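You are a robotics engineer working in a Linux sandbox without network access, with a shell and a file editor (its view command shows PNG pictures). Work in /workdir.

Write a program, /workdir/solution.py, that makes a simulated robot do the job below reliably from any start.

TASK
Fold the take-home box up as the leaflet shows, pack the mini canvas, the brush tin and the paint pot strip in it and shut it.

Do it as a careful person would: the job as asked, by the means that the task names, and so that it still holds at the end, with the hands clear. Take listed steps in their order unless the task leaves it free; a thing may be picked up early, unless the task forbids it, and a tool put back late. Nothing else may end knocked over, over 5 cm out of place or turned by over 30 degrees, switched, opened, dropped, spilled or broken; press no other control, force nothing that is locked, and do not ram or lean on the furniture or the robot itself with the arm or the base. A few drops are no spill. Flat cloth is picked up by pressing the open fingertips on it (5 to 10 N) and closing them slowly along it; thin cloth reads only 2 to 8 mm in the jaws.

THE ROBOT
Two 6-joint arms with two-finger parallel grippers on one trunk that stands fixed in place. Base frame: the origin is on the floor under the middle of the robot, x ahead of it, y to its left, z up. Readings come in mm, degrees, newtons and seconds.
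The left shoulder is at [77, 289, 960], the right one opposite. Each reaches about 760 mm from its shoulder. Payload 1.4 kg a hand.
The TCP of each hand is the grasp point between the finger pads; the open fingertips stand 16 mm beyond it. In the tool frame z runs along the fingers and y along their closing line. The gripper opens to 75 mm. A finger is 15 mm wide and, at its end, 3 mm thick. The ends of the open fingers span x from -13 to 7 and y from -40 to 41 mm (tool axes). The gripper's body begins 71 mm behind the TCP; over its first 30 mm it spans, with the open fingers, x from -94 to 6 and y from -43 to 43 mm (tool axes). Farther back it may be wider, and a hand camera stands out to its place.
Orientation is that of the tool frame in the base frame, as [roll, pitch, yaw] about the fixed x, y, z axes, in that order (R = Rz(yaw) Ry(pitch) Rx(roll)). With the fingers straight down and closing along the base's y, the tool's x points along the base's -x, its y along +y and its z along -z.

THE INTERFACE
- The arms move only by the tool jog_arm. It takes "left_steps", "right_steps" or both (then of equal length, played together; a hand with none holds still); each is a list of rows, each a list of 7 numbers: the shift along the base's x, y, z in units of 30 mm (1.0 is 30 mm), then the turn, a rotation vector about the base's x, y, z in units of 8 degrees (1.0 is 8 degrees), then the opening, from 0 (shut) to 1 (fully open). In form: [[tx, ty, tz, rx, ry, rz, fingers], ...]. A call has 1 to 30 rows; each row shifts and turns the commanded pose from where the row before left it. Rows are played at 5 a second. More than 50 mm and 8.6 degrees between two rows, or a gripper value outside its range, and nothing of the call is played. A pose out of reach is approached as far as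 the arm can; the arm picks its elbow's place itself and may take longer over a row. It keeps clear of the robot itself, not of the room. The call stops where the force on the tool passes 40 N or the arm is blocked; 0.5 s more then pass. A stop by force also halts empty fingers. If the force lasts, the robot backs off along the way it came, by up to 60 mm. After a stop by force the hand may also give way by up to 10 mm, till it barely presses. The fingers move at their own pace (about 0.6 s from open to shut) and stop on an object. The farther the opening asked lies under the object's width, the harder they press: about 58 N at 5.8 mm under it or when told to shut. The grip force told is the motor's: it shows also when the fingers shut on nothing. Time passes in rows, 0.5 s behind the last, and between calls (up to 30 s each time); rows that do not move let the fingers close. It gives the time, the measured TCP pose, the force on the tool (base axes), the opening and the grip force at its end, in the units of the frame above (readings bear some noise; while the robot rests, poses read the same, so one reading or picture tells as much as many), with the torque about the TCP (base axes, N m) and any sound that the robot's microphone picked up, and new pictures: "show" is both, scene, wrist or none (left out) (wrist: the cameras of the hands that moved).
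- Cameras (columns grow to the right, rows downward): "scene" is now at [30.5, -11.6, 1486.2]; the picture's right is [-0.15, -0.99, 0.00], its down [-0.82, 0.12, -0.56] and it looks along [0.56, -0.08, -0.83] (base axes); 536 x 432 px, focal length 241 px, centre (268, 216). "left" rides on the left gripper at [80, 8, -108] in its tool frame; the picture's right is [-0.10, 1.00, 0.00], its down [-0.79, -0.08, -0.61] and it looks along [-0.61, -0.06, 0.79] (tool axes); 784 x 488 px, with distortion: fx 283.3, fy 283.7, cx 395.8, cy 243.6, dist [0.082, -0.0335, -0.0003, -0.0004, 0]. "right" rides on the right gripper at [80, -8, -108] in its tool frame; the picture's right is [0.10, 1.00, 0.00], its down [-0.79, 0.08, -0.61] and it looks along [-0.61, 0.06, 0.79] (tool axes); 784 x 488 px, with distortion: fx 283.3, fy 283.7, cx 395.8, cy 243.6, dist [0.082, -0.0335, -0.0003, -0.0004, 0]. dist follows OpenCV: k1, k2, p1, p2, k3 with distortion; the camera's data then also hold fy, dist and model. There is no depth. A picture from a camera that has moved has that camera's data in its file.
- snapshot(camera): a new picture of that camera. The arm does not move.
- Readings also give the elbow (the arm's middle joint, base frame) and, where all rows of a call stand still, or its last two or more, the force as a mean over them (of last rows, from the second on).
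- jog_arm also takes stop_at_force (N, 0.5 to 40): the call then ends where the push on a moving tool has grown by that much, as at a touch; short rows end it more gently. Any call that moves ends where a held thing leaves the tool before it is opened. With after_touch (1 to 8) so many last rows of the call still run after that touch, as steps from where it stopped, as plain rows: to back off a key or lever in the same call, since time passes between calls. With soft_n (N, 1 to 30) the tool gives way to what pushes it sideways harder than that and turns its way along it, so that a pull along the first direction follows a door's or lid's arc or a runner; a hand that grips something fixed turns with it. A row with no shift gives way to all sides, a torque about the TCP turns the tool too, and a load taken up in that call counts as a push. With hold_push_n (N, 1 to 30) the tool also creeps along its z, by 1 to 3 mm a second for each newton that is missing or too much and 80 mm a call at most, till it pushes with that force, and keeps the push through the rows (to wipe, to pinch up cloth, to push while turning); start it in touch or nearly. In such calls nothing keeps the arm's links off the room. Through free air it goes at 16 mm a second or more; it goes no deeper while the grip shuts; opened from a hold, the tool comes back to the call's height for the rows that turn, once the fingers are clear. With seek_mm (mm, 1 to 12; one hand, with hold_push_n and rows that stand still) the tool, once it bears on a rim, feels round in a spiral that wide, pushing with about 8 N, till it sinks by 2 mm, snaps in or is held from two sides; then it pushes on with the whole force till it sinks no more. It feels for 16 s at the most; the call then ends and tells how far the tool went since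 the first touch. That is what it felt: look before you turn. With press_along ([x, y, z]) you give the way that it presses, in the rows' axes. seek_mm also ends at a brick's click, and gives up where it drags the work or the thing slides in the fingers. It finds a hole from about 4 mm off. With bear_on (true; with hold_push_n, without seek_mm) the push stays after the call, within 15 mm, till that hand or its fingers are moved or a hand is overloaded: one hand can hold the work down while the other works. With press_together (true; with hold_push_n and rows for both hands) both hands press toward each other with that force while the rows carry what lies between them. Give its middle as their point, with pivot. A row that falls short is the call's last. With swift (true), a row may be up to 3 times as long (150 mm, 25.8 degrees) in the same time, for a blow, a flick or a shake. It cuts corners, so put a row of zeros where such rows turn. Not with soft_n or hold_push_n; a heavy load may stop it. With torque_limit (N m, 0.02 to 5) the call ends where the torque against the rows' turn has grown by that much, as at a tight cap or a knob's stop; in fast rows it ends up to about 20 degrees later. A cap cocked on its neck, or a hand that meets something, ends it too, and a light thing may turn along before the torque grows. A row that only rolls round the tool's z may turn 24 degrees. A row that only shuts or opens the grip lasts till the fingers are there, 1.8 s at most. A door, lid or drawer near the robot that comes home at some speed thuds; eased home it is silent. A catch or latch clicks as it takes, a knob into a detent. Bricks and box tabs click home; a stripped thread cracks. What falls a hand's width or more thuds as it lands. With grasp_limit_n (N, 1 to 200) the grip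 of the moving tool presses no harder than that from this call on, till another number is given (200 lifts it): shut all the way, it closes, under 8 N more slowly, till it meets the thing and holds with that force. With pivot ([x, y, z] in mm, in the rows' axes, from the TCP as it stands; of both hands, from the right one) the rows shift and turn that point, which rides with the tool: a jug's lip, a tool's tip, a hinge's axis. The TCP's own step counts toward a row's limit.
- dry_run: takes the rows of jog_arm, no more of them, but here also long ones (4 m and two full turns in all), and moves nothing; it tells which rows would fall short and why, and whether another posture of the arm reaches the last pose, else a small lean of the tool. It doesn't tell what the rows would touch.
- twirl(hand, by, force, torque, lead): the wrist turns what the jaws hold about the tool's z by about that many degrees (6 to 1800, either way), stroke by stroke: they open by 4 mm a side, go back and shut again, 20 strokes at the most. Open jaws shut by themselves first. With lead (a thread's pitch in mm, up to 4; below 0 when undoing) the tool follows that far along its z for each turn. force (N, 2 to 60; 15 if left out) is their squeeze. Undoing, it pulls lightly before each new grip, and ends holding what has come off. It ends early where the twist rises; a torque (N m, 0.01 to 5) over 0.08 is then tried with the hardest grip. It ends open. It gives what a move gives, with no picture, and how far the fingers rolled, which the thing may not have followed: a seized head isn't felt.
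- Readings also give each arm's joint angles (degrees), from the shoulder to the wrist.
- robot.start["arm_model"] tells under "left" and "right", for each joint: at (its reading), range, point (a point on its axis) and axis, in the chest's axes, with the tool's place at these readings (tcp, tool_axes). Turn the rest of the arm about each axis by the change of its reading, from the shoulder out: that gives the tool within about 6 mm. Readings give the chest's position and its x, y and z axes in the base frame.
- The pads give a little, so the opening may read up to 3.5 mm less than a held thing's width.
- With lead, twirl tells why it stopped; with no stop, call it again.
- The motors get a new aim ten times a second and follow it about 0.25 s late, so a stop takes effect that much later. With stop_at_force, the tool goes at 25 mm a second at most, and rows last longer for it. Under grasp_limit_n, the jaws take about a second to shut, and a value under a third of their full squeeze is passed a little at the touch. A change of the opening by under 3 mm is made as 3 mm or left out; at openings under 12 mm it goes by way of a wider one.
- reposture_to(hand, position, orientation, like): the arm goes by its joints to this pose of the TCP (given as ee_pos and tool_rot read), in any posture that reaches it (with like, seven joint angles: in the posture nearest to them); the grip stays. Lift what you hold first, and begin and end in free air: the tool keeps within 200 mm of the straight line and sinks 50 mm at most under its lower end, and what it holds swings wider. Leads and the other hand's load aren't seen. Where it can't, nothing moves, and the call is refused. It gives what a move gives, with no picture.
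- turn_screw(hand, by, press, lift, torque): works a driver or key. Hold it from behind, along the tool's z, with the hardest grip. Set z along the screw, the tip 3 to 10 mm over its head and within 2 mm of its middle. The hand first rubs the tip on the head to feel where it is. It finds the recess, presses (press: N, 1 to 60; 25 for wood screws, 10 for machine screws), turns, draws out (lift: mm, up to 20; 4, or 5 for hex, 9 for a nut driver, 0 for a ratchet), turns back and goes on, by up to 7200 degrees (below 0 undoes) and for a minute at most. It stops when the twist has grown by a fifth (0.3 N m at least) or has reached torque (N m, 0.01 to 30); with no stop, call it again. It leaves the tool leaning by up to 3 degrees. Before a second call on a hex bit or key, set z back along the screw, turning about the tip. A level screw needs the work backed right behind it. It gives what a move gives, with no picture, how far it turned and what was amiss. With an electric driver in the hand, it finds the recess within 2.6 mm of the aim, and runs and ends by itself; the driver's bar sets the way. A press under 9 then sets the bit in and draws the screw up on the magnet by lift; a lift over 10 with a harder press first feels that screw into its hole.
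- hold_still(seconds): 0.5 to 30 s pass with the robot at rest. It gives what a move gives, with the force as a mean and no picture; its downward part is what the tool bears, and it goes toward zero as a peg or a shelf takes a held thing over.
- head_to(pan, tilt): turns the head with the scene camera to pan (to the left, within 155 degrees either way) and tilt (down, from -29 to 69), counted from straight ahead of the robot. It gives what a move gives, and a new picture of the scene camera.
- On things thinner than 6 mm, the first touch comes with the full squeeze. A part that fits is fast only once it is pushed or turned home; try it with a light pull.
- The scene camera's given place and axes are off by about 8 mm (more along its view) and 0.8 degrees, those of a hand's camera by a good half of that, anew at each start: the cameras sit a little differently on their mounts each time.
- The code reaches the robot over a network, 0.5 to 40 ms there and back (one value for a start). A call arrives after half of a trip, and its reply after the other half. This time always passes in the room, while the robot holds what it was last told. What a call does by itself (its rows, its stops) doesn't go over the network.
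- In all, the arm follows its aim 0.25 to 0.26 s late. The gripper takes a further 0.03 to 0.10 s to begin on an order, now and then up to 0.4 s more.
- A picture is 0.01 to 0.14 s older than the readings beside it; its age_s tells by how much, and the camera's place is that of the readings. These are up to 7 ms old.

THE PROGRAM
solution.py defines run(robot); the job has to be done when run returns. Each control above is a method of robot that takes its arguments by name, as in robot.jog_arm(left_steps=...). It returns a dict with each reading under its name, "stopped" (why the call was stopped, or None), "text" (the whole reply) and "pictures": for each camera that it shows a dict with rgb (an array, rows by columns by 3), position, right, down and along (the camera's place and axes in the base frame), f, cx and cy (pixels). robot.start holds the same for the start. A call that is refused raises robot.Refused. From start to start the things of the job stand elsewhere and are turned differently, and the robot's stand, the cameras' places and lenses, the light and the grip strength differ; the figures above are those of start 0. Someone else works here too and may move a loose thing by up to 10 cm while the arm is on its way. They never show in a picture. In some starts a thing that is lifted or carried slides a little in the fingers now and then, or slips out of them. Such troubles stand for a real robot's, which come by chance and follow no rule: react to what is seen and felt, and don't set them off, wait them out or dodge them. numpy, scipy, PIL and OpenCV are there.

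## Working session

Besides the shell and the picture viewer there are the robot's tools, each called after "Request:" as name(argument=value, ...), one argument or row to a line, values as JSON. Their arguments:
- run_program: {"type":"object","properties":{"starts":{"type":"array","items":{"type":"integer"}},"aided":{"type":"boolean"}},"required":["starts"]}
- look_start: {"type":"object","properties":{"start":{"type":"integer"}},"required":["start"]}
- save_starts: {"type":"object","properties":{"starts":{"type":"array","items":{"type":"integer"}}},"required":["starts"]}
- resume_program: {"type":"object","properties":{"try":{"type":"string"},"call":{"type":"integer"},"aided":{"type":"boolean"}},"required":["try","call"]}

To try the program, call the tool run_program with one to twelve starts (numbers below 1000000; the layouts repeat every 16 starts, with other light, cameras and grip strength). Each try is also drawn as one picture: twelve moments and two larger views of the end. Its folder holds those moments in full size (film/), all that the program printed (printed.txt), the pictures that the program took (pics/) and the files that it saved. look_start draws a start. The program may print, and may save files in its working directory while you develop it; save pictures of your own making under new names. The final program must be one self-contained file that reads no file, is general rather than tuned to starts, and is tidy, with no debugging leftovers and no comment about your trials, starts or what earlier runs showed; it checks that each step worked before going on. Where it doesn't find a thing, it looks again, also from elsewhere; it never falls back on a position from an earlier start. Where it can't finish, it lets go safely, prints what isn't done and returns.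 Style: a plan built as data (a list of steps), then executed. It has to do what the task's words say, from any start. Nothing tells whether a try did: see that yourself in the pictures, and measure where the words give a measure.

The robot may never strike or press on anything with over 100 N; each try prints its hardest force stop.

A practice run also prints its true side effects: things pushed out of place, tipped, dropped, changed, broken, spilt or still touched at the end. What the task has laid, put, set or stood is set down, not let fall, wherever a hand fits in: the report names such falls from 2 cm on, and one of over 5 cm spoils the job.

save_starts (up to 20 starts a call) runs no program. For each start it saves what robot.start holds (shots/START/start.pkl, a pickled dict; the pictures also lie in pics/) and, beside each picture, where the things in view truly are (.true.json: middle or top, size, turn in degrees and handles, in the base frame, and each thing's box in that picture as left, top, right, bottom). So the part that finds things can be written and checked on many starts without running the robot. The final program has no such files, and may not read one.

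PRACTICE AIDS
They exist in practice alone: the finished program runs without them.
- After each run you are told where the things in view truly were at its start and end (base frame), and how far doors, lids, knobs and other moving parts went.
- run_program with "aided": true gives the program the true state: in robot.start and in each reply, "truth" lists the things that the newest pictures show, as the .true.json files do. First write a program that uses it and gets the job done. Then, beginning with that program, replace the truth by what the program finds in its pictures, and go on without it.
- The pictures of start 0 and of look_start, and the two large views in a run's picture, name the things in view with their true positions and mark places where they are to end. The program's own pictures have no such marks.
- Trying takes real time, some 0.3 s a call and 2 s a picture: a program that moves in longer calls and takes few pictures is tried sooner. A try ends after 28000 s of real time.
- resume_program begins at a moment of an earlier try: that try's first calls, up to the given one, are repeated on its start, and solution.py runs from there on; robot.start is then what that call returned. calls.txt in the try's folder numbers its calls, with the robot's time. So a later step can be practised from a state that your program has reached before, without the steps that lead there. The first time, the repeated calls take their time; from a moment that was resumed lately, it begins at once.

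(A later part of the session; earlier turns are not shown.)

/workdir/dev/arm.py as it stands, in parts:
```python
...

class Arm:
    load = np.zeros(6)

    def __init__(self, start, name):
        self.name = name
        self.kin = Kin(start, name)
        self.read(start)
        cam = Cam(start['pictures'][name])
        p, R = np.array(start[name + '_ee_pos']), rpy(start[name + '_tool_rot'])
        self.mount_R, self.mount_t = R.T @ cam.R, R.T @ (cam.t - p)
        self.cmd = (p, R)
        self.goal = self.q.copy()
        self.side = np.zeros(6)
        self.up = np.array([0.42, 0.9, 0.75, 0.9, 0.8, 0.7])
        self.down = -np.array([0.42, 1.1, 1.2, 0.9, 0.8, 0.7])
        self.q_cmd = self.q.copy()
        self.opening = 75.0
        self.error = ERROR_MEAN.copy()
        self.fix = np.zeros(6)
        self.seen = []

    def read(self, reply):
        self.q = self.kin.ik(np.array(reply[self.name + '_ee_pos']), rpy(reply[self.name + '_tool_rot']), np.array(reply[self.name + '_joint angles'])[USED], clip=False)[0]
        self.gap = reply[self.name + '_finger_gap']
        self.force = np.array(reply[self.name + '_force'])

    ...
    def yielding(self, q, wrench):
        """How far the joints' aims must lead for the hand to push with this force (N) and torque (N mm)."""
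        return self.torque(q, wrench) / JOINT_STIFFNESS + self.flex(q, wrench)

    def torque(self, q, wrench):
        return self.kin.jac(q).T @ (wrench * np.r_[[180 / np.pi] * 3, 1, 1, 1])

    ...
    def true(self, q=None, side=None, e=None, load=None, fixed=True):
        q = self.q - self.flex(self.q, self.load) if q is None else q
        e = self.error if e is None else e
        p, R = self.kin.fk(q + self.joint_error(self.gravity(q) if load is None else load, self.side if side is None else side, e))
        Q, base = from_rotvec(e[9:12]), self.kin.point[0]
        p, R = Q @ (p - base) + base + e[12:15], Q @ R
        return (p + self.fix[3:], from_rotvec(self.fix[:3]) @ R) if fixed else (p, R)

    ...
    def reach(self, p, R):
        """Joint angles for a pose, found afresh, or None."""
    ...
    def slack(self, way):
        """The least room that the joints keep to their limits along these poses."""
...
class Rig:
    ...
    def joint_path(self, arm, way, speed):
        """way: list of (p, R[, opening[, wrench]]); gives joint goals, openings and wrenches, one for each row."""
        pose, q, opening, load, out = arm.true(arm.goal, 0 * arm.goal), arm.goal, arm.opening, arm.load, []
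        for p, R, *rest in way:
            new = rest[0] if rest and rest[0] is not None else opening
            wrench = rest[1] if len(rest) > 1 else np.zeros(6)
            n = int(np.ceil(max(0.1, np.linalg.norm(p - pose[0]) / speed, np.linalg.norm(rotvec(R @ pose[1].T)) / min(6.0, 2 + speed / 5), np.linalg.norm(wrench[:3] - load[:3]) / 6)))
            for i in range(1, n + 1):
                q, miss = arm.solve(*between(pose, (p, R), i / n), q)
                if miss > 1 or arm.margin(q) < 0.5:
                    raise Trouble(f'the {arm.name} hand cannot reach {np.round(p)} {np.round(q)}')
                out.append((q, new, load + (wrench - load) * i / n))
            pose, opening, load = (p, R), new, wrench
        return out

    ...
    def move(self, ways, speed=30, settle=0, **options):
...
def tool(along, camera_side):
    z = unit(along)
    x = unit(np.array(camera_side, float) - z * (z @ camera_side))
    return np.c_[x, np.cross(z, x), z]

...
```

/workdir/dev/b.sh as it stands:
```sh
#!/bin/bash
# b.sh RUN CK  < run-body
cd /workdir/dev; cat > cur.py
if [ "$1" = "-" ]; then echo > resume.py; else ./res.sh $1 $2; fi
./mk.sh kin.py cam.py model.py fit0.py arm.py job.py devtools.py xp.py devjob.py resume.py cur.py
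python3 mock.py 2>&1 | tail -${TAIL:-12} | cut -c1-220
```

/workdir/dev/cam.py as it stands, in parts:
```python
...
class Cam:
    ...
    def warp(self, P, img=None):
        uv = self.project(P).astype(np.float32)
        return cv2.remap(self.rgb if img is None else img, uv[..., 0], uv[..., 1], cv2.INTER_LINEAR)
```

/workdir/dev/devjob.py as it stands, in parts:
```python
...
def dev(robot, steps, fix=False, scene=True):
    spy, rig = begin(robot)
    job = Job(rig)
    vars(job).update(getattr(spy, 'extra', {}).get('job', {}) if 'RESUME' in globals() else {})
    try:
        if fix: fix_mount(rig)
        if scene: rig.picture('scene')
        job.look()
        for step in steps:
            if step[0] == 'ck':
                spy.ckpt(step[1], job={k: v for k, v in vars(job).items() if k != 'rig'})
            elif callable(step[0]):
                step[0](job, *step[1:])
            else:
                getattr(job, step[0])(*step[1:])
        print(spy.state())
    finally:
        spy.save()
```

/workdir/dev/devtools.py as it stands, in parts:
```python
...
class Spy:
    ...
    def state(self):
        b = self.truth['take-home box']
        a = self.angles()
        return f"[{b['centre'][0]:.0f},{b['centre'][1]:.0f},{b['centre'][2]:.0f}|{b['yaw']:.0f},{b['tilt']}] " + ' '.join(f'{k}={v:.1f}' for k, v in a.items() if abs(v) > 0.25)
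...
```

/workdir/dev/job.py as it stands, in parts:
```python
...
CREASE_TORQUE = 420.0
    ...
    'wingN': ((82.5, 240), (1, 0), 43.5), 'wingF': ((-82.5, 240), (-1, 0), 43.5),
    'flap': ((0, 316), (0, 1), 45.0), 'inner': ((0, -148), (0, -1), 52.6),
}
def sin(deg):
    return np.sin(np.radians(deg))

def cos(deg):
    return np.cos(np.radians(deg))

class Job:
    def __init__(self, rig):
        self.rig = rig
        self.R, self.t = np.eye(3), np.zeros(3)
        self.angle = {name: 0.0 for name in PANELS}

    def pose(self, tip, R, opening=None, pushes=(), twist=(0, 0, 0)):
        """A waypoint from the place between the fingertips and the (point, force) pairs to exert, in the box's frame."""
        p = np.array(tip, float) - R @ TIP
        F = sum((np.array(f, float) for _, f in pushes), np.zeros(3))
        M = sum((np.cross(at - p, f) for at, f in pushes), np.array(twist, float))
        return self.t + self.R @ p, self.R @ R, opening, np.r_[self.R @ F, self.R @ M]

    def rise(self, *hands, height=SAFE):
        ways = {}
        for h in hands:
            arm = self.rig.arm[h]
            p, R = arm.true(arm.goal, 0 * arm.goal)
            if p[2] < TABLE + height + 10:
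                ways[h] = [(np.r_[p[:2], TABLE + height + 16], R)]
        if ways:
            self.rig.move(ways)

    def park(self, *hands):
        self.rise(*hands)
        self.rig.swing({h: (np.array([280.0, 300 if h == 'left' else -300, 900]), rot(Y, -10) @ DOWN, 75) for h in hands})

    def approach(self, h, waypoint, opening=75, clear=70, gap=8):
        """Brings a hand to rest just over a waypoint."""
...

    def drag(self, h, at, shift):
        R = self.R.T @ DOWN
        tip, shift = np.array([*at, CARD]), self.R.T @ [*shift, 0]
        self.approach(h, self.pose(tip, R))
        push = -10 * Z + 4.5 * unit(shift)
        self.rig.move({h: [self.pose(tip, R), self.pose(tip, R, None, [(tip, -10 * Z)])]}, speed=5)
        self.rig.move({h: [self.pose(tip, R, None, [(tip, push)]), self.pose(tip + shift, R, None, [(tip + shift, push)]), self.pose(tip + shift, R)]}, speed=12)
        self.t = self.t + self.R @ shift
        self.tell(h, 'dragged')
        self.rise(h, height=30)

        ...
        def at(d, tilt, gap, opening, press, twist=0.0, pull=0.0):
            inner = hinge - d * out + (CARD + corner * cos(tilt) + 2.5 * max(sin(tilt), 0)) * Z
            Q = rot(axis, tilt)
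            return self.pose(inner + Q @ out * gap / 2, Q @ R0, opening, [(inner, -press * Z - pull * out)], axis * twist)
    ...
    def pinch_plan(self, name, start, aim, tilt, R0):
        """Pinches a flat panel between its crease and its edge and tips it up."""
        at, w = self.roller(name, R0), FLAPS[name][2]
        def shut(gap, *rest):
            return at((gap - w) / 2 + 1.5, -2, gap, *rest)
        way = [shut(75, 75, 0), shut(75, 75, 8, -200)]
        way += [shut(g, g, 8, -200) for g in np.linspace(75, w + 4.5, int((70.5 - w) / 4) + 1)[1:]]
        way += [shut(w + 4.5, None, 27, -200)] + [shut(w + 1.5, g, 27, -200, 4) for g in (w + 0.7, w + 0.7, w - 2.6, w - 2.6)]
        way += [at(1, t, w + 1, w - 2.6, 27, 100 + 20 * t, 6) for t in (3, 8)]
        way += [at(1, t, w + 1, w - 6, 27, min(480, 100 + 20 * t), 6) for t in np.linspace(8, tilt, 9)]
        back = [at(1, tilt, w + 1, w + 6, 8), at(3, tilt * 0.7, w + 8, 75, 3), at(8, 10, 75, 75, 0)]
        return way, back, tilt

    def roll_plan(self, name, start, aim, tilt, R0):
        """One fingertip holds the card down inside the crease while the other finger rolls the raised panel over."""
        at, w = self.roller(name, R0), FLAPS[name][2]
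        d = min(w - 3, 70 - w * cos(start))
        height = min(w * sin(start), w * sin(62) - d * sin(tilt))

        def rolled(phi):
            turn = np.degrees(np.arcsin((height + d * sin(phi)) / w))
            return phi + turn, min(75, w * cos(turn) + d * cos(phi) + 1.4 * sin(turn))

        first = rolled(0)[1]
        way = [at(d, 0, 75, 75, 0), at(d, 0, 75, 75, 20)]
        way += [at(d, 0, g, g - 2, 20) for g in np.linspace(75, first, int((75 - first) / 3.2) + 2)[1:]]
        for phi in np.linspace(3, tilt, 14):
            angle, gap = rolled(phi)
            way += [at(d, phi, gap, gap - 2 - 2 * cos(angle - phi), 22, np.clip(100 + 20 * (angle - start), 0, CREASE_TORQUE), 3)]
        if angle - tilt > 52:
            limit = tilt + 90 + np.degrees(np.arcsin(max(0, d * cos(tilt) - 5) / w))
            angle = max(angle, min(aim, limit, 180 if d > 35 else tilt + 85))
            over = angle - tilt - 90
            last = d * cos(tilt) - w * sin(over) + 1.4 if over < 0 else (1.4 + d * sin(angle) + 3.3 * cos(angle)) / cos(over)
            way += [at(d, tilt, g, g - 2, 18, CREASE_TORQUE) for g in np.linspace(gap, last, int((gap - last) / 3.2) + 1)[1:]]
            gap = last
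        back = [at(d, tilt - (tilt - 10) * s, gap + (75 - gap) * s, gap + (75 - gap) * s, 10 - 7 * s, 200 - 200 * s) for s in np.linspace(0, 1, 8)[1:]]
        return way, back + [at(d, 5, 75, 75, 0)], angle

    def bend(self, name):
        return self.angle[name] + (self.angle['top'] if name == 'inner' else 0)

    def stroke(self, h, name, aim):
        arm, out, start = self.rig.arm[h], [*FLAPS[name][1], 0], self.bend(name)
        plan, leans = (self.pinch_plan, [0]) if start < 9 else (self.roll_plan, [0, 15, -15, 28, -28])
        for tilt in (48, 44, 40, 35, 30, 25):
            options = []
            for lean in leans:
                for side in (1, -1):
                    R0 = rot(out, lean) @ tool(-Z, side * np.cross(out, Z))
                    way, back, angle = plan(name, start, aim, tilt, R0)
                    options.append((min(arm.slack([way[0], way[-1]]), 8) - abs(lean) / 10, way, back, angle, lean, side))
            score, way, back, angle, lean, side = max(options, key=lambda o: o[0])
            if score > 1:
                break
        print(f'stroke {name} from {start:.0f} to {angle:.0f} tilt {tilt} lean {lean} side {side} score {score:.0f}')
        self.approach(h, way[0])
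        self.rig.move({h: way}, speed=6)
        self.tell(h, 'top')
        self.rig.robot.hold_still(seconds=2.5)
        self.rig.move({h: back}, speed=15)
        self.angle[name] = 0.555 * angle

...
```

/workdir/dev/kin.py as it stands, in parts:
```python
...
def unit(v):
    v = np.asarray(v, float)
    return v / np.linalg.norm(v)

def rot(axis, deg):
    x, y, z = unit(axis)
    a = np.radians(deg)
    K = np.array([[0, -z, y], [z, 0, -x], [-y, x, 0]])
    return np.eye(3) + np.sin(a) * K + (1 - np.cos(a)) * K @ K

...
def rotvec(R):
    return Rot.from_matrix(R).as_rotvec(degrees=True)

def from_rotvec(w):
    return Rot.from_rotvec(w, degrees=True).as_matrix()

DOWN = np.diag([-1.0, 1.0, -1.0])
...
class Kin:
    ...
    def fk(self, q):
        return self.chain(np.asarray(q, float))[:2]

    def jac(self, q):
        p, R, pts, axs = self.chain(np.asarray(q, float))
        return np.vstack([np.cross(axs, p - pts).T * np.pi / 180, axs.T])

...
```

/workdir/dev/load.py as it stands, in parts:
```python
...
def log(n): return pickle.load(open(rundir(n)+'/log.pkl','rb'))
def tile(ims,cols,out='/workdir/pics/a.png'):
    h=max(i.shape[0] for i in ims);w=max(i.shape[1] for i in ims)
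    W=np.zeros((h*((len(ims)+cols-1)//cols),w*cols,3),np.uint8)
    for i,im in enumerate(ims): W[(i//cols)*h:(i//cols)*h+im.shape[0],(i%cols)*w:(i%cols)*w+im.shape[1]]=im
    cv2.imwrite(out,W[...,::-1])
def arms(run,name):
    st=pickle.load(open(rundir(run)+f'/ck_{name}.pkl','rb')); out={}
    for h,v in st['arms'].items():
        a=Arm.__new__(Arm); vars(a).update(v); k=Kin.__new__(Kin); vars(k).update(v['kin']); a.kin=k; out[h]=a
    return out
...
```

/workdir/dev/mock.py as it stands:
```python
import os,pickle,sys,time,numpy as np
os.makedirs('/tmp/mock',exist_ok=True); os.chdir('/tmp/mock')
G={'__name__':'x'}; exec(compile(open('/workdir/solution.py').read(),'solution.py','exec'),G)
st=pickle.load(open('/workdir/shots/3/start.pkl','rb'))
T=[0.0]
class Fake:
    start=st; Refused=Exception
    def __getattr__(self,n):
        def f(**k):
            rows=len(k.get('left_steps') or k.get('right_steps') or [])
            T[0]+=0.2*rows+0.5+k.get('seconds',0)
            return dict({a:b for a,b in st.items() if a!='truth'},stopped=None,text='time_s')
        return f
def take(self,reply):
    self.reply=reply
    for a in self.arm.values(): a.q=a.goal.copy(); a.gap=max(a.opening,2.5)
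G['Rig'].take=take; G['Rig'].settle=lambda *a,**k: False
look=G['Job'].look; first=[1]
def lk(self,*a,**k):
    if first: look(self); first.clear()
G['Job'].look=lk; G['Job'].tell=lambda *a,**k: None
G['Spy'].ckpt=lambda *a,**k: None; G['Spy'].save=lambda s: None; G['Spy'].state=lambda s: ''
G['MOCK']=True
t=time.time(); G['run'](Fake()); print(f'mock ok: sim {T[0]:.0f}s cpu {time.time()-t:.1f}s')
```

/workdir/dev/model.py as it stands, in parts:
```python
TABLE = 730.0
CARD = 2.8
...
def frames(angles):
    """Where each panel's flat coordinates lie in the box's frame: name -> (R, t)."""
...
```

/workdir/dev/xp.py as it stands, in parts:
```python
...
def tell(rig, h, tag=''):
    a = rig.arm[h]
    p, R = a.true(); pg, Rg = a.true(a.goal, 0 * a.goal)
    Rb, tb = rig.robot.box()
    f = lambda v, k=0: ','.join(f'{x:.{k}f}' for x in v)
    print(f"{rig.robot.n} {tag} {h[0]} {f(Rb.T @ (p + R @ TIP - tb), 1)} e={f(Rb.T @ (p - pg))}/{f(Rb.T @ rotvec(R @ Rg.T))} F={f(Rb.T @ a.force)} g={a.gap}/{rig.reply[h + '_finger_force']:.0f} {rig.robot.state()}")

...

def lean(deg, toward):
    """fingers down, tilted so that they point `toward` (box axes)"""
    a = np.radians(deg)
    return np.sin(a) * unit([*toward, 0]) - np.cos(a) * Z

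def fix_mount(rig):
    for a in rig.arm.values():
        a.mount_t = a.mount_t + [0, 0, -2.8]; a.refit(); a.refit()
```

```bash
cd /workdir/dev; python3 - <<'E'
s=open('arm.py').read()
s=s.replace('''                out.append((q, new, load + (wrench - load) * i / n))''','''                push = load + (wrench - load) * i / n
                out.append((q, new, push / max(1, np.abs(arm.yielding(q, push)).max() / MOST_LEAD)))''')
s=s.replace("\nclass Arm:\n","MOST_LEAD = 19.0\n\nclass Arm:\n")
open('arm.py','w').write(s)
s=open('job.py').read()
s=s.replace('''27, min(480, 100 + 20 * t), 6) for t in np.linspace(8, tilt, 9)]''','''np.interp(t, [15, 40], [27, 18]), min(480, 100 + 20 * t), np.interp(t, [15, 40], [6, 2])) for t in np.linspace(8, tilt, 9)]''')
s=s.replace("22, np.clip(100","np.interp(phi, [15, 40], [22, 18]), np.clip(100").replace("0, CREASE_TORQUE), 3)]","0, CREASE_TORQUE), 2)]")
s=s.replace("for tilt in (48, 44, 40, 35, 30, 25):","for tilt in (48, 44, 40, 35, 30, 25)[start < 9:]:")
s=s.replace('''            if p[2] < TABLE + height + 10:
                ways[h] = [(np.r_[p[:2], TABLE + height + 16], R)]
''','''            if p[2] < TABLE + height + 10:
                up = np.r_[p[:2], TABLE + height + 16]
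                upright = from_rotvec(rotvec(tool(-Z, R[:, 0]) @ R.T)) @ R
                ways[h] = [(up, R if arm.slack([(up, R)]) > 1 else upright)]
''')
open('job.py','w').write(s)
E
./b.sh 25 d <<'E'
STEPS=[('crease','right','sideN',86),('ck','n'),('crease','right','sideF',86),('ck','f')]
def run(robot):
    dev(robot, STEPS)
E
```

```text
025_start3 call 31
    dev(robot, STEPS)
    ~~~^^^^^^^^^^^^^^
  File "solution.py", line 832, in dev
    getattr(job, step[0])(*step[1:])
    ~~~~~~~~~~~~~~~~~~~~~^^^^^^^^^^^
  File "solution.py", line 673, in crease
    self.stroke(h, name, rest / 0.555)
    ~~~~~~~~~~~^^^^^^^^^^^^^^^^^^^^^^^
  File "solution.py", line 650, in stroke
    for tilt in (48, 44, 40, 35, 30, 25)[start < 9:]:
                ~~~~~~~~~~~~~~~~~~~~~~~~^^^^^^^^^^^^
TypeError: slice indices must be integers or None or have an __index__ method
```

Request:
resume_program(
  try="025_start3",
  call=31,
  aided=true,
)

```text
start 3: the program ran to its end; ended at 237 s after 62 calls; force stops 1, the hardest at 40 N; side effects: kit box is still touched; picture: runs/026_start3/film.png
truly, at the start (base frame, mm): take-home box middle [417.0, -124.0, 731.0], turned 177.0 degrees; mini canvas middle [399.0, 162.0, 738.0], turned -160.0 degrees; take-home box inside top [417.0, -126.0, 733.0], turned 177.0 degrees; brush tin middle [417.0, 246.0, 738.0], turned 3.0 degrees; paint pot strip middle [281.0, 88.0, 739.0], turned -134.0 degrees; take-home box inner wall middle [427.0, 54.0, 731.0], turned to -0.0 degrees (shut 90.0, open 0.0); take-home box right side middle [304.0, -118.0, 731.0], turned to 0.0 degrees (shut 90.0, open 0.0); take-home box wall top middle [425.0, 24.0, 731.0], turned to -0.0 degrees (shut 90.0, open 0.0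); take-home box right front ear middle [311.0, 0.0, 731.0], turned to -0.0 degrees (shut 90.0, open 0.0); take-home box front wall middle [423.0, -6.0, 731.0], turned to -0.0 degrees (shut 90.0, open 0.0); take-home box right back ear middle [298.0, -235.0, 731.0], turned to 0.0 degrees (shut 90.0, open 0.0); take-home box back wall middle [411.0, -242.0, 731.0], turned to -0.0 degrees (shut 90.0, open 0.0); take-home box left front ear middle [536.0, -12.0, 731.0], turned to -0.0 degrees (shut 90.0, open 0.0); take-home box left side middle [530.0, -130.0, 731.0], turned to 0.0 degrees (shut 90.0, open 0.0); box leaflet middle [657.0, 44.0, 863.0], turned -90.0 degrees; take-home box right lid wing middle [302.0, -353.0, 731.0], turned to 0.0 degrees (shut 90.0, open 0.0)
truly, at the end (base frame, mm): take-home box middle [433.0, -86.0, 731.0], turned -180.0 degrees; mini canvas middle [399.0, 162.0, 738.0], turned -160.0 degrees; take-home box inside top [433.0, -88.0, 733.0], turned -180.0 degrees; brush tin middle [417.0, 246.0, 738.0], turned 3.0 degrees; paint pot strip middle [281.0, 88.0, 739.0], turned -134.0 degrees; take-home box left side middle [546.0, -85.0, 732.0], turned to 0.8 degrees (shut 90.0, open 0.0); take-home box left back ear middle [547.0, -203.0, 732.0], turned to 1.0 degrees (shut 90.0, open 0.0); take-home box left front ear middle [545.0, 32.0, 732.0], turned to 0.4 degrees (shut 90.0, open 0.0); take-home box back wall middle [434.0, -204.0, 731.0], turned to 0.0 degrees (shut 90.0, open 0.0); take-home box front wall middle [432.0, 32.0, 732.0], turned to 0.1 degrees (shut 90.0, open 0.0); box leaflet middle [675.0, 51.0, 863.0], turned -86.0 degrees; take-home box wall top middle [432.0, 62.0, 732.0], turned to -0.0 degrees (shut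 90.0, open 0.0); take-home box right side middle [341.0, -87.0, 758.0], turned to 79.3 degrees (shut 90.0, open 0.0); take-home box inner wall middle [431.0, 92.0, 732.0], turned to -0.0 degrees (shut 90.0, open 0.0); take-home box left lid wing middle [537.0, -320.0, 732.0], turned to 0.1 degrees (shut 90.0, open 0.0); take-home box right back ear middle [340.0, -204.0, 757.0], turned to -3.5 degrees (shut 90.0, open 0.0)
truly, parts that move: take-home box inner wall turns from 90 (shut) to 0 (open) degrees: -0 at the start, -0.1 to -0 on the way, -0 at the end; take-home box right side turns from 90 (shut) to 0 (open) degrees: 0 at the start, 0 to 137.6 on the way, 79.3 at the end; take-home box wall top turns from 90 (shut) to 0 (open) degrees: -0 at the start, -0.1 to -0 on the way, -0 at the end; take-home box right front ear turns from 90 (shut) to 0 (open) degrees: -0 at the start, -6 to 0.5 on the way, -0.5 at the end; take-home box front wall turns from 90 (shut) to 0 (open) degrees: -0 at the start, -0.1 to 0.4 on the way, 0.1 at the end; take-home box right back ear turns from 90 (shut) to 0 (open) degrees: 0 at the start, -14.1 to 0.3 on the way, -3.5 at the end; take-home box back wall turns from 90 (shut) to 0 (open) degrees: -0 at the start, -0 to 0.4 on the way, 0 at the end; take-home box left front ear turns from 90 (shut) to 0 (open) degrees: -0 at the start, -0 to 0.4 on the way, 0.4 at the end
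731|177,0] sideN=46.5 fearN=0.5 bearN=0.3 front=0.3
stroke sideN from 22 to 89 tilt 48 lean -28 side -1 score 5
44 top r 94.1,0.2,25.5 e=8,0,-1/2,-3,-1 F=5,-1,18 g=50.3/0 [391,-126,731|177,0] sideN=75.2 fearN=0.5 bearN=0.3
stroke sideN from 40 to 133 tilt 48 lean -28 side 1 score 5
52 top r 68.5,0.9,15.3 e=3,0,-1/3,-3,-0 F=3,-5,18 g=23.1/0 [392,-126,731|177,0] sideN=127.6 bearN=-0.9
stroke sideN from 65 to 155 tilt 48 lean -28 side 1 score 5
   ! 58 stopped in row 16 (right hand): the held thing left the tool; the commanded pose is now th []
58 top r 73.7,9.1,17.0 e=0,-1,4/-1,-0,-0 F=0,0,2 g=16.7/2 [410,-121,731|180,0] sideN=128.8 bearN=-14.1 bearF=1.0
stroke sideN from 69 to 155 tilt 44 lean -28 side 1 score 5
64 top r 61.0,15.8,12.7 e=10,3,-1/2,-4,-0 F=2,-1,20 g=17.7/1 [426,-100,731|-178,0] sideN=137.4 fearN=-5.2 bearN=-7.0 bearF=0.6
CKPT n 66
stroke sideF from 0 to 44 tilt 44 lean 0 side -1 score 8
   ! 71 stopped in row 15 (right hand): the force on the tool passed its limit at 40 N (the readin []
71 top r -117.5,-1.6,4.8 e=-2,-2,4/-1,0,-0 F=-1,-0,7 g=49.7/8 [427,-98,731|-179,0] sideN=79.8 sideF=1.6 fearN=-0.5 fearF=0.3 bearN=-3.4 bearF=0.6
stroke sideF from 0 to 44 tilt 44 lean 0 side -1 score 6
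   ! 76 stopped in row 15 (right hand): the arm was blocked (hand on something outside); the comma []
76 top r -114.5,0.6,3.8 e=-2,-2,4/-0,0,-0 F=0,1,6 g=55.4/5 [427,-95,731|-180,0] sideN=79.7 sideF=1.0 fearN=-0.5 fearF=0.3 bearN=-3.4 bearF=0.6
stroke sideF from 1 to 44 tilt 44 lean 0 side -1 score 7
   ! 81 stopped in row 15 (right hand): the arm was blocked (hand on something outside); the comma []
81 top r -115.2,-1.1,4.3 e=-2,-2,4/-1,0,-0 F=1,1,4 g=54.7/3 [431,-92,731|-180,0] sideN=79.6 sideF=1.5 fearN=-0.5 fearF=0.3 bearN=-3.4 bearF=0.9
stroke sideF from 1 to 44 tilt 44 lean 0 side -1 score 6
   ! 86 stopped in row 15 (right hand): the arm was blocked (hand on something outside); the comma []
86 top r -116.7,-1.4,4.5 e=-2,-2,4/-1,0,-0 F=1,2,6 g=49.6/10 [430,-90,731|-180,0] sideN=79.4 sideF=1.6 fearN=-0.5 fearF=0.4 bearN=-3.5 bearF=1.4 front=0.3 back=0.3
stroke sideF from 0 to 44 tilt 44 lean 0 side -1 score 6
   ! 91 stopped in row 14 (right hand): the arm was blocked (hand on something outside); the comma []
91 top r -114.7,-0.4,4.0 e=-2,-2,4/-1,0,-0 F=-1,-0,4 g=54.4/3 [430,-88,731|-180,0] sideN=79.3 sideF=0.8 fearN=-0.5 fearF=0.4 bearN=-3.5 bearF=1.1 front=0.3
CKPT f 93
[433,-86,731|-180,0] sideN=79.3 sideF=0.8 fearN=-0.5 fearF=0.4 bearN=-3.5 bearF=1.0
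```

```bash
cd /workdir/dev; python3 - <<'E'
exec(open('load.py').read())
L=log(26)
prev=None
for d in L:
    if d['call']=='jog_arm' and d['stopped'] and prev is not None:
        rows=np.array(d['kw']['right_steps'])
        k=arms(8,'cal')['right'].kin
        p,R=k.fk(prev['arms']['right']['q_cmd'])
        P=p+np.cumsum(rows[:,:3]*30,0)
        print(d['n'],d['stopped'][:70],np.linalg.norm(P-d['right_ee_pos'],axis=1).round()[6:18], d['time_s']-prev['time_s'])
    if 'right_ee_pos' in d: prev=d
print([d['stopped'] for d in L if d['n'] in (58,71)])
E
```

```text
58 stopped in row 16 (right hand): the held thing left the tool; the comm [ 87.  89.  92.  94.  95.  97.  99. 100. 102. 104.] 4.300000000000011
71 stopped in row 15 (right hand): the force on the tool passed its limit [ 51.  50.  70.  91. 112. 133. 151. 151. 151. 151. 130. 139.] 3.5
76 stopped in row 15 (right hand): the arm was blocked (hand on something [ 47.  46.  45.  66.  87. 107. 128. 147. 147. 147. 147. 128.] 3.5
81 stopped in row 15 (right hand): the arm was blocked (hand on something [ 46.  45.  44.  65.  87. 108. 129. 148. 148. 148. 148. 130.] 3.5
86 stopped in row 15 (right hand): the arm was blocked (hand on something [ 44.  43.  65.  86. 107. 128. 147. 147. 147. 147. 131. 140.] 3.5
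91 stopped in row 14 (right hand): the arm was blocked (hand on something [ 45.  44.  66.  87. 108. 129. 148. 148. 148. 148. 130. 139.] 3.3000000000000114
['stopped in row 16 (right hand): the held thing left the tool; the commanded pose is now the measured one', 'stopped in row 15 (right hand): the force on the tool passed its limit at 40 N (the readings are from after the stop); the commanded pose is now the measured one']
```

```bash
cd /workdir/dev; python3 - <<'E'
s=open('arm.py').read()
s=s.replace('''                out.append((q, new, push / max(1, np.abs(arm.yielding(q, push)).max() / MOST_LEAD)))''','''                out.append((q, new, arm.bearable(q, push)))''')
s=s.replace("MOST_LEAD = 19.0\n","MOST_LEAD = 100.0\n")
s=s.replace('''    def torque(self, q, wrench):''','''    def bearable(self, q, wrench):
        """The wrench, scaled down so that the aim doesn't lead so far that the arm counts as blocked."""
        lead = self.kin.jac(q) @ self.yielding(q, wrench)
        return wrench / max(1, np.linalg.norm(lead[:3]) / MOST_LEAD, np.linalg.norm(lead[3:]) / 21)

    def torque(self, q, wrench):''')
open('arm.py','w').write(s)
s=open('job.py').read()
s=s.replace("[start < 9:]","[int(start < 9):]").replace("180 if d > 35 else tilt + 85","180 if d > 35 else tilt + 90").replace("seconds=2.5","seconds=4")
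s=s.replace("at(d, tilt, g, g - 2, 18, CREASE_TORQUE)","at(d, tilt, g, g - 2, 22, CREASE_TORQUE)")
s=s.replace("gap - 2 - 2 * cos(angle - phi)","gap - 1 - 2 * cos(angle - phi)")
open('job.py','w').write(s)
E
./b.sh 25 d <<'E'
STEPS=[('crease','right','sideF',76),('ck','f'),('crease','right','sideN',76),('ck','n'),('crease','right','inner',50),('ck','i')]
def run(robot):
    dev(robot, STEPS)
E
```

```text
025_start3 call 31
stroke sideF from 0 to 44 tilt 44 lean 0 side 1 score 8
stroke sideF from 24 to 93 tilt 48 lean 0 side 1 score 8
stroke sideF from 52 to 137 tilt 48 lean 0 side 1 score 8
stroke sideN from 0 to 44 tilt 44 lean 0 side -1 score 5
stroke sideN from 24 to 93 tilt 48 lean -28 side -1 score 5
stroke sideN from 52 to 137 tilt 48 lean -28 side 1 score 5
stroke inner from 0 to 44 tilt 44 lean 0 side -1 score 8
stroke inner from 24 to 95 tilt 48 lean 0 side -1 score 8

mock ok: sim 163s cpu 1.4s
```

Request:
resume_program(
  try="025_start3",
  call=31,
  aided=true,
)

```text
start 3: the program crashed; ended at 235 s after 57 calls; force stops 1, the hardest at 40 N; side effects: none; picture: runs/027_start3/film.png
truly, at the start (base frame, mm): take-home box middle [417.0, -124.0, 731.0], turned 177.0 degrees; mini canvas middle [399.0, 162.0, 738.0], turned -160.0 degrees; take-home box inside top [417.0, -126.0, 733.0], turned 177.0 degrees; brush tin middle [417.0, 246.0, 738.0], turned 3.0 degrees; paint pot strip middle [281.0, 88.0, 739.0], turned -134.0 degrees; take-home box inner wall middle [427.0, 54.0, 731.0], turned to -0.0 degrees (shut 90.0, open 0.0); take-home box right side middle [304.0, -118.0, 731.0], turned to 0.0 degrees (shut 90.0, open 0.0); take-home box wall top middle [425.0, 24.0, 731.0], turned to -0.0 degrees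 (shut 90.0, open 0.0); take-home box right front ear middle [311.0, 0.0, 731.0], turned to -0.0 degrees (shut 90.0, open 0.0); take-home box front wall middle [423.0, -6.0, 731.0], turned to -0.0 degrees (shut 90.0, open 0.0); take-home box right back ear middle [298.0, -235.0, 731.0], turned to 0.0 degrees (shut 90.0, open 0.0); take-home box back wall middle [411.0, -242.0, 731.0], turned to -0.0 degrees (shut 90.0, open 0.0); take-home box left front ear middle [536.0, -12.0, 731.0], turned to -0.0 degrees (shut 90.0, open 0.0); take-home box left side middle [530.0, -130.0, 731.0], turned to 0.0 degrees (shut 90.0, open 0.0); box leaflet middle [657.0, 44.0, 863.0], turned -90.0 degrees; take-home box right lid wing middle [302.0, -353.0, 731.0], turned to 0.0 degrees (shut 90.0, open 0.0)
truly, at the end (base frame, mm): take-home box middle [409.0, -125.0, 731.0], turned 175.0 degrees; mini canvas middle [399.0, 162.0, 738.0], turned -160.0 degrees; take-home box inside top [409.0, -127.0, 733.0], turned 175.0 degrees; brush tin middle [417.0, 246.0, 738.0], turned 3.0 degrees; paint pot strip middle [281.0, 88.0, 739.0], turned -134.0 degrees; take-home box right side middle [317.0, -117.0, 758.0], turned to 77.3 degrees (shut 90.0, open 0.0); take-home box right back ear middle [306.0, -234.0, 757.0], turned to -0.9 degrees (shut 90.0, open 0.0); take-home box right front ear middle [328.0, 0.0, 757.0], turned to -0.9 degrees (shut 90.0, open 0.0); take-home box back wall middle [398.0, -243.0, 732.0], turned to 0.0 degrees (shut 90.0, open 0.0); take-home box front wall middle [420.0, -8.0, 732.0], turned to 0.1 degrees (shut 90.0, open 0.0); take-home box left side middle [502.0, -134.0, 757.0], turned to 75.8 degrees (shut 90.0, open 0.0); take-home box wall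 top middle [423.0, 22.0, 732.0], turned to -0.0 degrees (shut 90.0, open 0.0); take-home box inner wall middle [426.0, 51.0, 732.0], turned to -0.1 degrees (shut 90.0, open 0.0); take-home box left back ear middle [491.0, -251.0, 757.0], turned to -0.0 degrees (shut 90.0, open 0.0); take-home box left front ear middle [513.0, -17.0, 757.0], turned to -0.1 degrees (shut 90.0, open 0.0); take-home box right lid wing middle [285.0, -349.0, 732.0], turned to 0.1 degrees (shut 90.0, open 0.0)
truly, parts that move: take-home box inner wall turns from 90 (shut) to 0 (open) degrees: -0 at the start, -0.1 to -0 on the way, -0.1 at the end; take-home box right side turns from 90 (shut) to 0 (open) degrees: 0 at the start, 0 to 135.9 on the way, 77.3 at the end; take-home box wall top turns from 90 (shut) to 0 (open) degrees: -0 at the start, -0.1 to -0 on the way, -0 at the end; take-home box right front ear turns from 90 (shut) to 0 (open) degrees: -0 at the start, -3.7 to 0.4 on the way, -0.9 at the end; take-home box front wall turns from 90 (shut) to 0 (open) degrees: -0 at the start, -0 to 0.9 on the way, 0.1 at the end; take-home box right back ear turns from 90 (shut) to 0 (open) degrees: 0 at the start, -3.6 to 0.4 on the way, -0.9 at the end; take-home box back wall turns from 90 (shut) to 0 (open) degrees: -0 at the start, -0 to 0.5 on the way, 0 at the end; take-home box left front ear turns from 90 (shut) to 0 (open) degrees: -0 at the start, -0.1 to 0.5 on the way, -0.1 at the end
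N=45.9 sideF=76.4 fearN=0.4 bearN=0.4 front=0.3
stroke sideN from 22 to 89 tilt 48 lean -28 side -1 score 5
   ! 63  ["right hand out of reach, approached as far as the arm can: row 6 (row 6: the arm would meet the robot's body; short by 6.0 mm and 1.0 degrees)"]
63 top r 109.2,5.1,2.5 e=-1,-2,1/-0,0,0 F=0,1,21 g=74.9/0 [384,-124,731|178,0] sideN=21.9 sideF=76.4 fearN=0.4 bearN=0.4 front=0.3
   ! 65 stopped in row 2 (right hand): the force on the tool passed its limit at 40 N (the reading ["right hand out of reach, approached as far as the arm can: row 1 (row 1: the arm would meet the robot's body; short by 15.0 mm and 4.0 degrees)"]
stroke sideN from 24 to 92 tilt 48 lean -28 side 1 score 5
71 top r 95.1,4.1,26.0 e=5,2,-0/2,-3,-1 F=4,-5,21 g=50.8/0 [393,-125,731|177,0] sideN=68.9 sideF=76.1 fearN=0.3 bearN=0.4 front=0.3
stroke sideN from 37 to 137 tilt 48 lean -28 side -1 score 5
   ! 79 stopped in row 4 (right hand): the held thing left the tool; the commanded pose is now the []
79 top r 101.4,3.2,31.4 e=2,-1,5/0,-1,-0 F=-3,0,4 g=41.9/5 [402,-124,731|176,0] sideN=77.2 sideF=75.9 fearN=0.3 bearN=0.4 front=0.8 back=0.3
stroke sideN from 44 to 137 tilt 48 lean -28 side -1 score 2
85 top r 62.1,-1.4,13.2 e=-2,-2,-2/-0,1,-1 F=3,-2,25 g=21.2/0 [409,-125,731|175,0] sideN=135.8 sideF=75.8 fearN=-3.7 bearN=-3.6
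CKPT n 87
stroke inner from -0 to 25 tilt 25 lean 0 side 1 score -9
Traceback (most recent call last):
  File "solution.py", line 844, in run
    dev(robot, STEPS)
    ~~~^^^^^^^^^^^^^^
  File "solution.py", line 837, in dev
    getattr(job, step[0])(*step[1:])
    ~~~~~~~~~~~~~~~~~~~~~^^^^^^^^^^^
  File "solution.py", line 678, in crease
    self.stroke(h, name, rest / 0.555)
    ~~~~~~~~~~~^^^^^^^^^^^^^^^^^^^^^^^
  File "solution.py", line 666, in stroke
    self.approach(h, way[0])
    ~~~~~~~~~~~~~^^^^^^^^^^^
  File "solution.py", line 583, in approach
    self.rig.swing({h: (np.r_[p[:2], max(p[2] + gap, TABLE + clear + 16)], R, opening)})
    ~~~~~~~~~~~~~~^^^^^^^^^^^^^^^^^^^^^^^^^^^^^^^^^^^^^^^^^^^^^^^^^^^^^^^^^^^^^^^^^^^^^^
  File "solution.py", line 482, in swing
    raise Trouble(f'the {h} hand cannot reach {np.round(p)} {q}')
<run_path>.Trouble: the right hand cannot reach [423.  48. 816.] [  47.5   55.    61.    66.5   90.1 -123.3]
```

```bash
cd /workdir; head -12 runs/027_start3/printed.txt | cut -c1-230
```

```text
stroke sideF from 0 to 44 tilt 44 lean 0 side 1 score 8
38 top r -104.4,2.0,22.9 e=2,1,-0/-0,-0,-0 F=-1,-1,18 g=48.5/13 [386,-125,731|178,0] sideF=46.7 fearF=0.5 bearF=0.3 front=0.6
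stroke sideF from 22 to 89 tilt 48 lean 0 side 1 score 8
44 top r -90.6,2.8,23.7 e=-1,3,-1/-1,0,-1 F=-3,0,17 g=50.7/0 [381,-126,731|178,0] sideF=77.4 fearF=0.4 bearN=0.3 bearF=0.3 front=0.4
stroke sideF from 42 to 137 tilt 48 lean 0 side 1 score 8
50 top r -64.4,4.9,12.6 e=0,5,-1/0,1,-1 F=-0,1,19 g=19.4/0 [380,-125,731|178,0] sideF=133.7 bearN=0.3
CKPT f 52
stroke sideN from 0 to 44 tilt 44 lean 0 side -1 score 7
58 top r 105.9,-0.2,22.5 e=-3,-2,-1/-0,0,-0 F=2,1,20 g=48.3/5 [384,-124,731|178,0] sideN=45.9 sideF=76.4 fearN=0.4 bearN=0.4 front=0.3
stroke sideN from 22 to 89 tilt 48 lean -28 side -1 score 5
   ! 63  ["right hand out of reach, approached as far as the arm can: row 6 (row 6: the arm would meet the robot's body; short by 6.0 mm and 1.0 degrees)"]
63 top r 109.2,5.1,2.5 e=-1,-2,1/-0,0,0 F=0,1,21 g=74.9/0 [384,-124,731|178,0] sideN=21.9 sideF=76.4 fearN=0.4 bearN=0.4 front=0.3
```

```bash
cd /workdir/dev; cat > r3.py <<'E'
exec(open('load.py').read()); exec(open('job.py').read())
A=arms(27,'n'); a=A['right']
for R in (DOWN, rot(X,25)@DOWN, rot(X,44)@DOWN):
    print(a.reach(np.array([423,48,750.]),R))
ims=[]
for s in range(16):
    st=pickle.load(open(f'/workdir/shots/{s}/start.pkl','rb'))
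    c=Cam(st['pictures']['scene'])
    xs=np.arange(850,100,-4.); ys=np.arange(700,-900,-4.)
    P=np.stack([*np.meshgrid(xs,ys,indexing='ij'),np.full((len(xs),len(ys)),730.)],-1)
    im=c.warp(P).copy()
    cv2.rectangle(im,((700+0)//4,(850-542)//4),((700+561)//4,(850-262)//4),(0,0,255),1)
    cv2.putText(im,str(s),(3,14),0,.5,(255,255,0),1)
    ims.append(im)
tile(ims,4)
E
python3 r3.py
```

```text
[39.92 82.41 22.13 76.39 88.99 43.81]
[33.66 61.16 69.68 35.25 68.58 40.33]
[29.08 58.73 84.79 11.62 51.95 41.88]
```

View /workdir/pics/a.png

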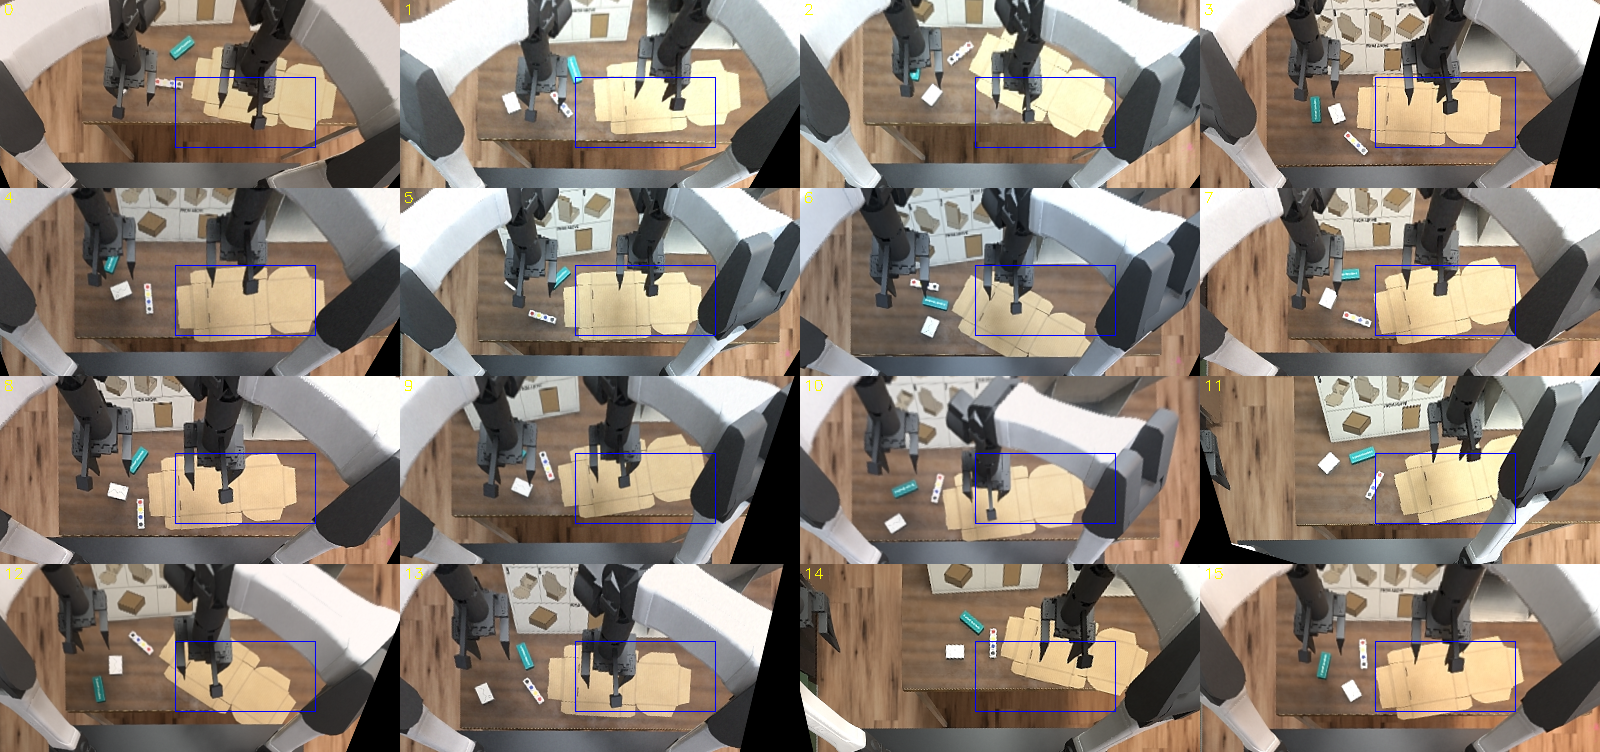

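```bash
cd /workdir/dev; python3 - <<'E'
s=open('job.py').read()
s=s.replace("'inner': ((0, -148), (0, -1), 52.6)","'inner': ((18, -148), (0, -1), 52.6)")
s=s.replace('''    def drag(self, h, at, shift):
        R = self.R.T @ DOWN
        tip, shift = np.array([*at, CARD]), self.R.T @ [*shift, 0]''','''    def drag(self, h, at, to):
        self.look()
        R = self.R.T @ DOWN
        tip, shift = np.array([*at, CARD]), self.R.T @ [*(to - self.t[:2]), 0]''')
s+='''
    def point(self, name, flat, **angles):
        """Where a point of the flat blank lies in the box's frame, and the outward normal of its panel."""
        R, t = frames({**self.angle, **angles})[name]
        return R @ flat + t, -R[:, 2]

    def hold(self, h, y, press=22):
        """Presses the base down with the shut fingers, leaning away from the other hand."""
        self.look()
        tip, R = np.array([-10, y, CARD + 1]), tool(lean(22, (0, 1 if h == 'left' else -1)), X)
        self.approach(h, self.pose(tip, R), 0, clear=80)
        self.rig.move({h: [self.pose(tip, R), self.pose(tip, R, None, [(tip, -press * Z)])]}, speed=5)
        self.tell(h, 'hold')

    def release(self, h):
        arm = self.rig.arm[h]
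        self.rig.move({h: [arm.true(arm.goal, 0 * arm.goal)]})
        self.park(h)

    def tuck(self, h, name, rest):
        """Sweeps an ear inward with the shut fingers, far enough that it springs back to its place."""
        self.look()
        sx, sy = (1 if name[-1] == 'N' else -1), (1 if name[0] == 'b' else -1)
        R = tool(lean(26, (0, -sy)), -sy * Y)

        def at(angle, push=0.0):
            p, n = self.point(name, [sx * 122, sy * 124, 0], **{name: angle})
            return self.pose(p + 4.5 * n, R, 0, [(p, -push * n)])

        start, aim = self.angle[name] - 22, rest / 0.555 + 6
        self.approach(h, at(start), 0, clear=85, gap=30)
        self.rig.move({h: [at(start)] + [at(a, 3.5) for a in np.linspace(start + 22, aim, 12)]}, speed=10)
        self.tell(h, 'top')
        self.rig.robot.hold_still(seconds=4)
        self.rig.move({h: [at(a) for a in np.linspace(aim, rest - 20, 6)]}, speed=20)
        self.angle[name] = rest
        self.rise(h, height=85)

    def roll_front(self, h):
        self.look()

        def at(front, curl, tilt, wrap=False):
            angles = dict(front=front, top=curl / 2, inner=curl / 2)
            p, n = self.point('inner', [18, -187, 0], **angles)
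            R = tool(lean(tilt, (0, 1)), X)
            across = rot(X, tilt) @ Y
            if not wrap:
                return self.pose(p + 3 * n, R, 0, [(p, -5 * n)])
            gap = (p[1] + 93.0) / across[1]
            return self.pose(p - across * gap / 2, R, gap, [(p, -8 * Z)])

        curl = self.bend('inner')
        edge, n = self.point('inner', [18, -200.6, 0])
        R = tool(lean(55, (0, 1)), X)
        start = edge + [0, -14, 0]
        start[2] = max(5, edge[2] - 22)
        self.approach(h, self.pose(start, R), 0, gap=6)
        self.rig.move({h: [self.pose(start, R)]}, speed=10)
        self.tell(h, 'under')
        self.rig.move({h: [at(f, curl + 10, 55) for f in (0, 15, 30, 45)]}, speed=10, show='scene')
        self.tell(h, '45')
        self.rig.move({h: [at(f, curl + 10, 55) for f in (60, 75, 90)]}, speed=10, show='both')
        self.tell(h, '90')
        self.rig.move({h: [at(90, c, t, True) for c, t in ((70, 45), (80, 38), (90, 30))]}, speed=8, show='both')
        self.tell(h, 'flat')
        self.rig.move({h: [at(90, c, t, True) for c, t in ((100, 22), (110, 14), (120, 6), (135, 0))]}, speed=6, show='both')
        self.tell(h, 'down')
        self.rig.move({h: [at(90, c, 0, True) for c in (145, 155, 165, 172, 180)]}, speed=6, show='both')
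        self.tell(h, 'shut')
        self.angle.update(front=90, top=90, inner=90)
'''
s=s.replace("class Job:",'''def lean(deg, toward):
    """The fingers' direction when they are tilted from straight down so as to point that way."""
    return sin(deg) * unit([*toward, 0]) - cos(deg) * Z

class Job:''')
s=s.replace("self.angle[name] = 0.555 * angle","self.angle.update({'inner': 0.277 * angle, 'top': 0.277 * angle} if name == 'inner' else {name: 0.555 * angle})")
open('job.py','w').write(s)

s=open('mock.py').read()
s=s.replace("G['MOCK']=True","""G['MOCK']=True
BOX={'body':([-94,-43,-150],[6,43,-71]),'cam':([58,-30,-130],[102,30,-88]),'wrist':([-84,-40,-270],[-4,40,-150]),'fing':([-64,-23,-71],[7,23,-45])}
JOB=[]; WORST={}
init=G['Job'].__init__
def ini(self,*a): init(self,*a); JOB.append(self)
G['Job'].__init__=ini
def pts(lo,hi,n=5): return np.stack(np.meshgrid(*[np.linspace(a,b,n) for a,b in zip(lo,hi)]),-1).reshape(-1,3)
def dist(P,lo,hi): return np.linalg.norm(np.maximum(0,np.maximum(lo-P,P-hi)),axis=1).min()
def note(k,d):
    if d<WORST.get(k,1e9): WORST[k]=d
play=G['Rig'].play
def pl(self,paths,**k):
    j=JOB[0]; O={}
    for name,(R,t) in G['frames'](j.angle).items():
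        poly=np.array(G['PANELS'][name][3],float)
        P=np.concatenate([np.linspace(a,b,12) for a,b in zip(poly,np.roll(poly,-1,0))])
        O[name]=(np.c_[P,np.full(len(P),1.4)]@R.T+t)@j.R.T+j.t
    for i in range(0,max(len(p) for p in paths.values()),2):
        S={}
        for h,a in self.arm.items():
            q,g=(paths[h][min(i,len(paths[h])-1)][:2]) if h in paths else (a.goal,a.opening)
            S[h]=(*a.true(q,0*q),g)
        for h in paths:
            p,R,g=S[h]; po,Ro,_=S['left' if h=='right' else 'right']
            for part,(lo,hi) in BOX.items():
                lo,hi=np.array(lo,float),np.array(hi,float)
                if part=='fing': lo[1]-=g/2; hi[1]+=g/2
                W=pts(lo,hi)@R.T+p
                note((h[0],part,'table'),W[:,2].min()-730)
                for name,P in O.items(): note((h[0],part,name),dist((P-p)@R,lo,hi))
                for o,(l2,h2) in BOX.items(): note((h[0],part,'other-'+o),dist((W-po)@Ro,np.array(l2),np.array(h2))-35)
    return play(self,paths,**k)
G['Rig'].play=pl
def report(step):
    w=sorted((d,k) for k,d in WORST.items() if d<12)[:4]; WORST.clear()
    if w: print('  near:',step[:3],[(' '.join(k),round(d)) for d,k in w])
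G['AFTER']=report""")
open('mock.py','w').write(s)
s=open('devjob.py').read()
s=s.replace("        print(spy.state())","            if 'AFTER' in globals(): AFTER(step)\n        print(spy.state())")
open('devjob.py','w').write(s)
s=open('xp.py').read()
a=s.index('def lean'); b=s.index('def fix_mount'); open('xp.py','w').write(s[:a]+s[b:])
E
TAIL=30 ./b.sh 27 n <<'E'
STEPS=[('drag','right',(10,0),(395,-190)),('crease','right','inner',50),('ck','i'),('rise','right'),('park','right'),('hold','left',-35),('tuck','right','bearN',82),('tuck','right','bearF',82),('release','left'),('hold','right',35),('tuck','left','fearN',82),('tuck','left','fearF',82),('ck','e'),('roll_front','left'),('ck','r')]
def run(robot):
    dev(robot, STEPS)
E
```

```text
027_start3 call 87
stroke inner from -0 to 44 tilt 44 lean 0 side -1 score 8
stroke inner from 24 to 94 tilt 48 lean 0 side -1 score 8
Traceback (most recent call last):
  File "/workdir/dev/mock.py", line 60, in <module>
    t=time.time(); G['run'](Fake()); print(f'mock ok: sim {T[0]:.0f}s cpu {time.time()-t:.1f}s')
                   ~~~~~~~~^^^^^^^^
  File "solution.py", line 915, in run
    dev(robot, STEPS)
    ~~~^^^^^^^^^^^^^^
  File "solution.py", line 907, in dev
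    getattr(job, step[0])(*step[1:])
    ~~~~~~~~~~~~~~~~~~~~~^^^^^^^^^^^
  File "solution.py", line 694, in hold
    self.approach(h, self.pose(tip, R), 0, clear=80)
    ~~~~~~~~~~~~~^^^^^^^^^^^^^^^^^^^^^^^^^^^^^^^^^^^
  File "solution.py", line 587, in approach
    self.rig.swing({h: (np.r_[p[:2], max(p[2] + gap, TABLE + clear + 16)], R, opening)})
    ~~~~~~~~~~~~~~^^^^^^^^^^^^^^^^^^^^^^^^^^^^^^^^^^^^^^^^^^^^^^^^^^^^^^^^^^^^^^^^^^^^^^
  File "solution.py", line 482, in swing
    raise Trouble(f'the {h} hand cannot reach {np.round(p)} {q}')
x.Trouble: the left hand cannot reach [ 411. -150.  826.] None
```

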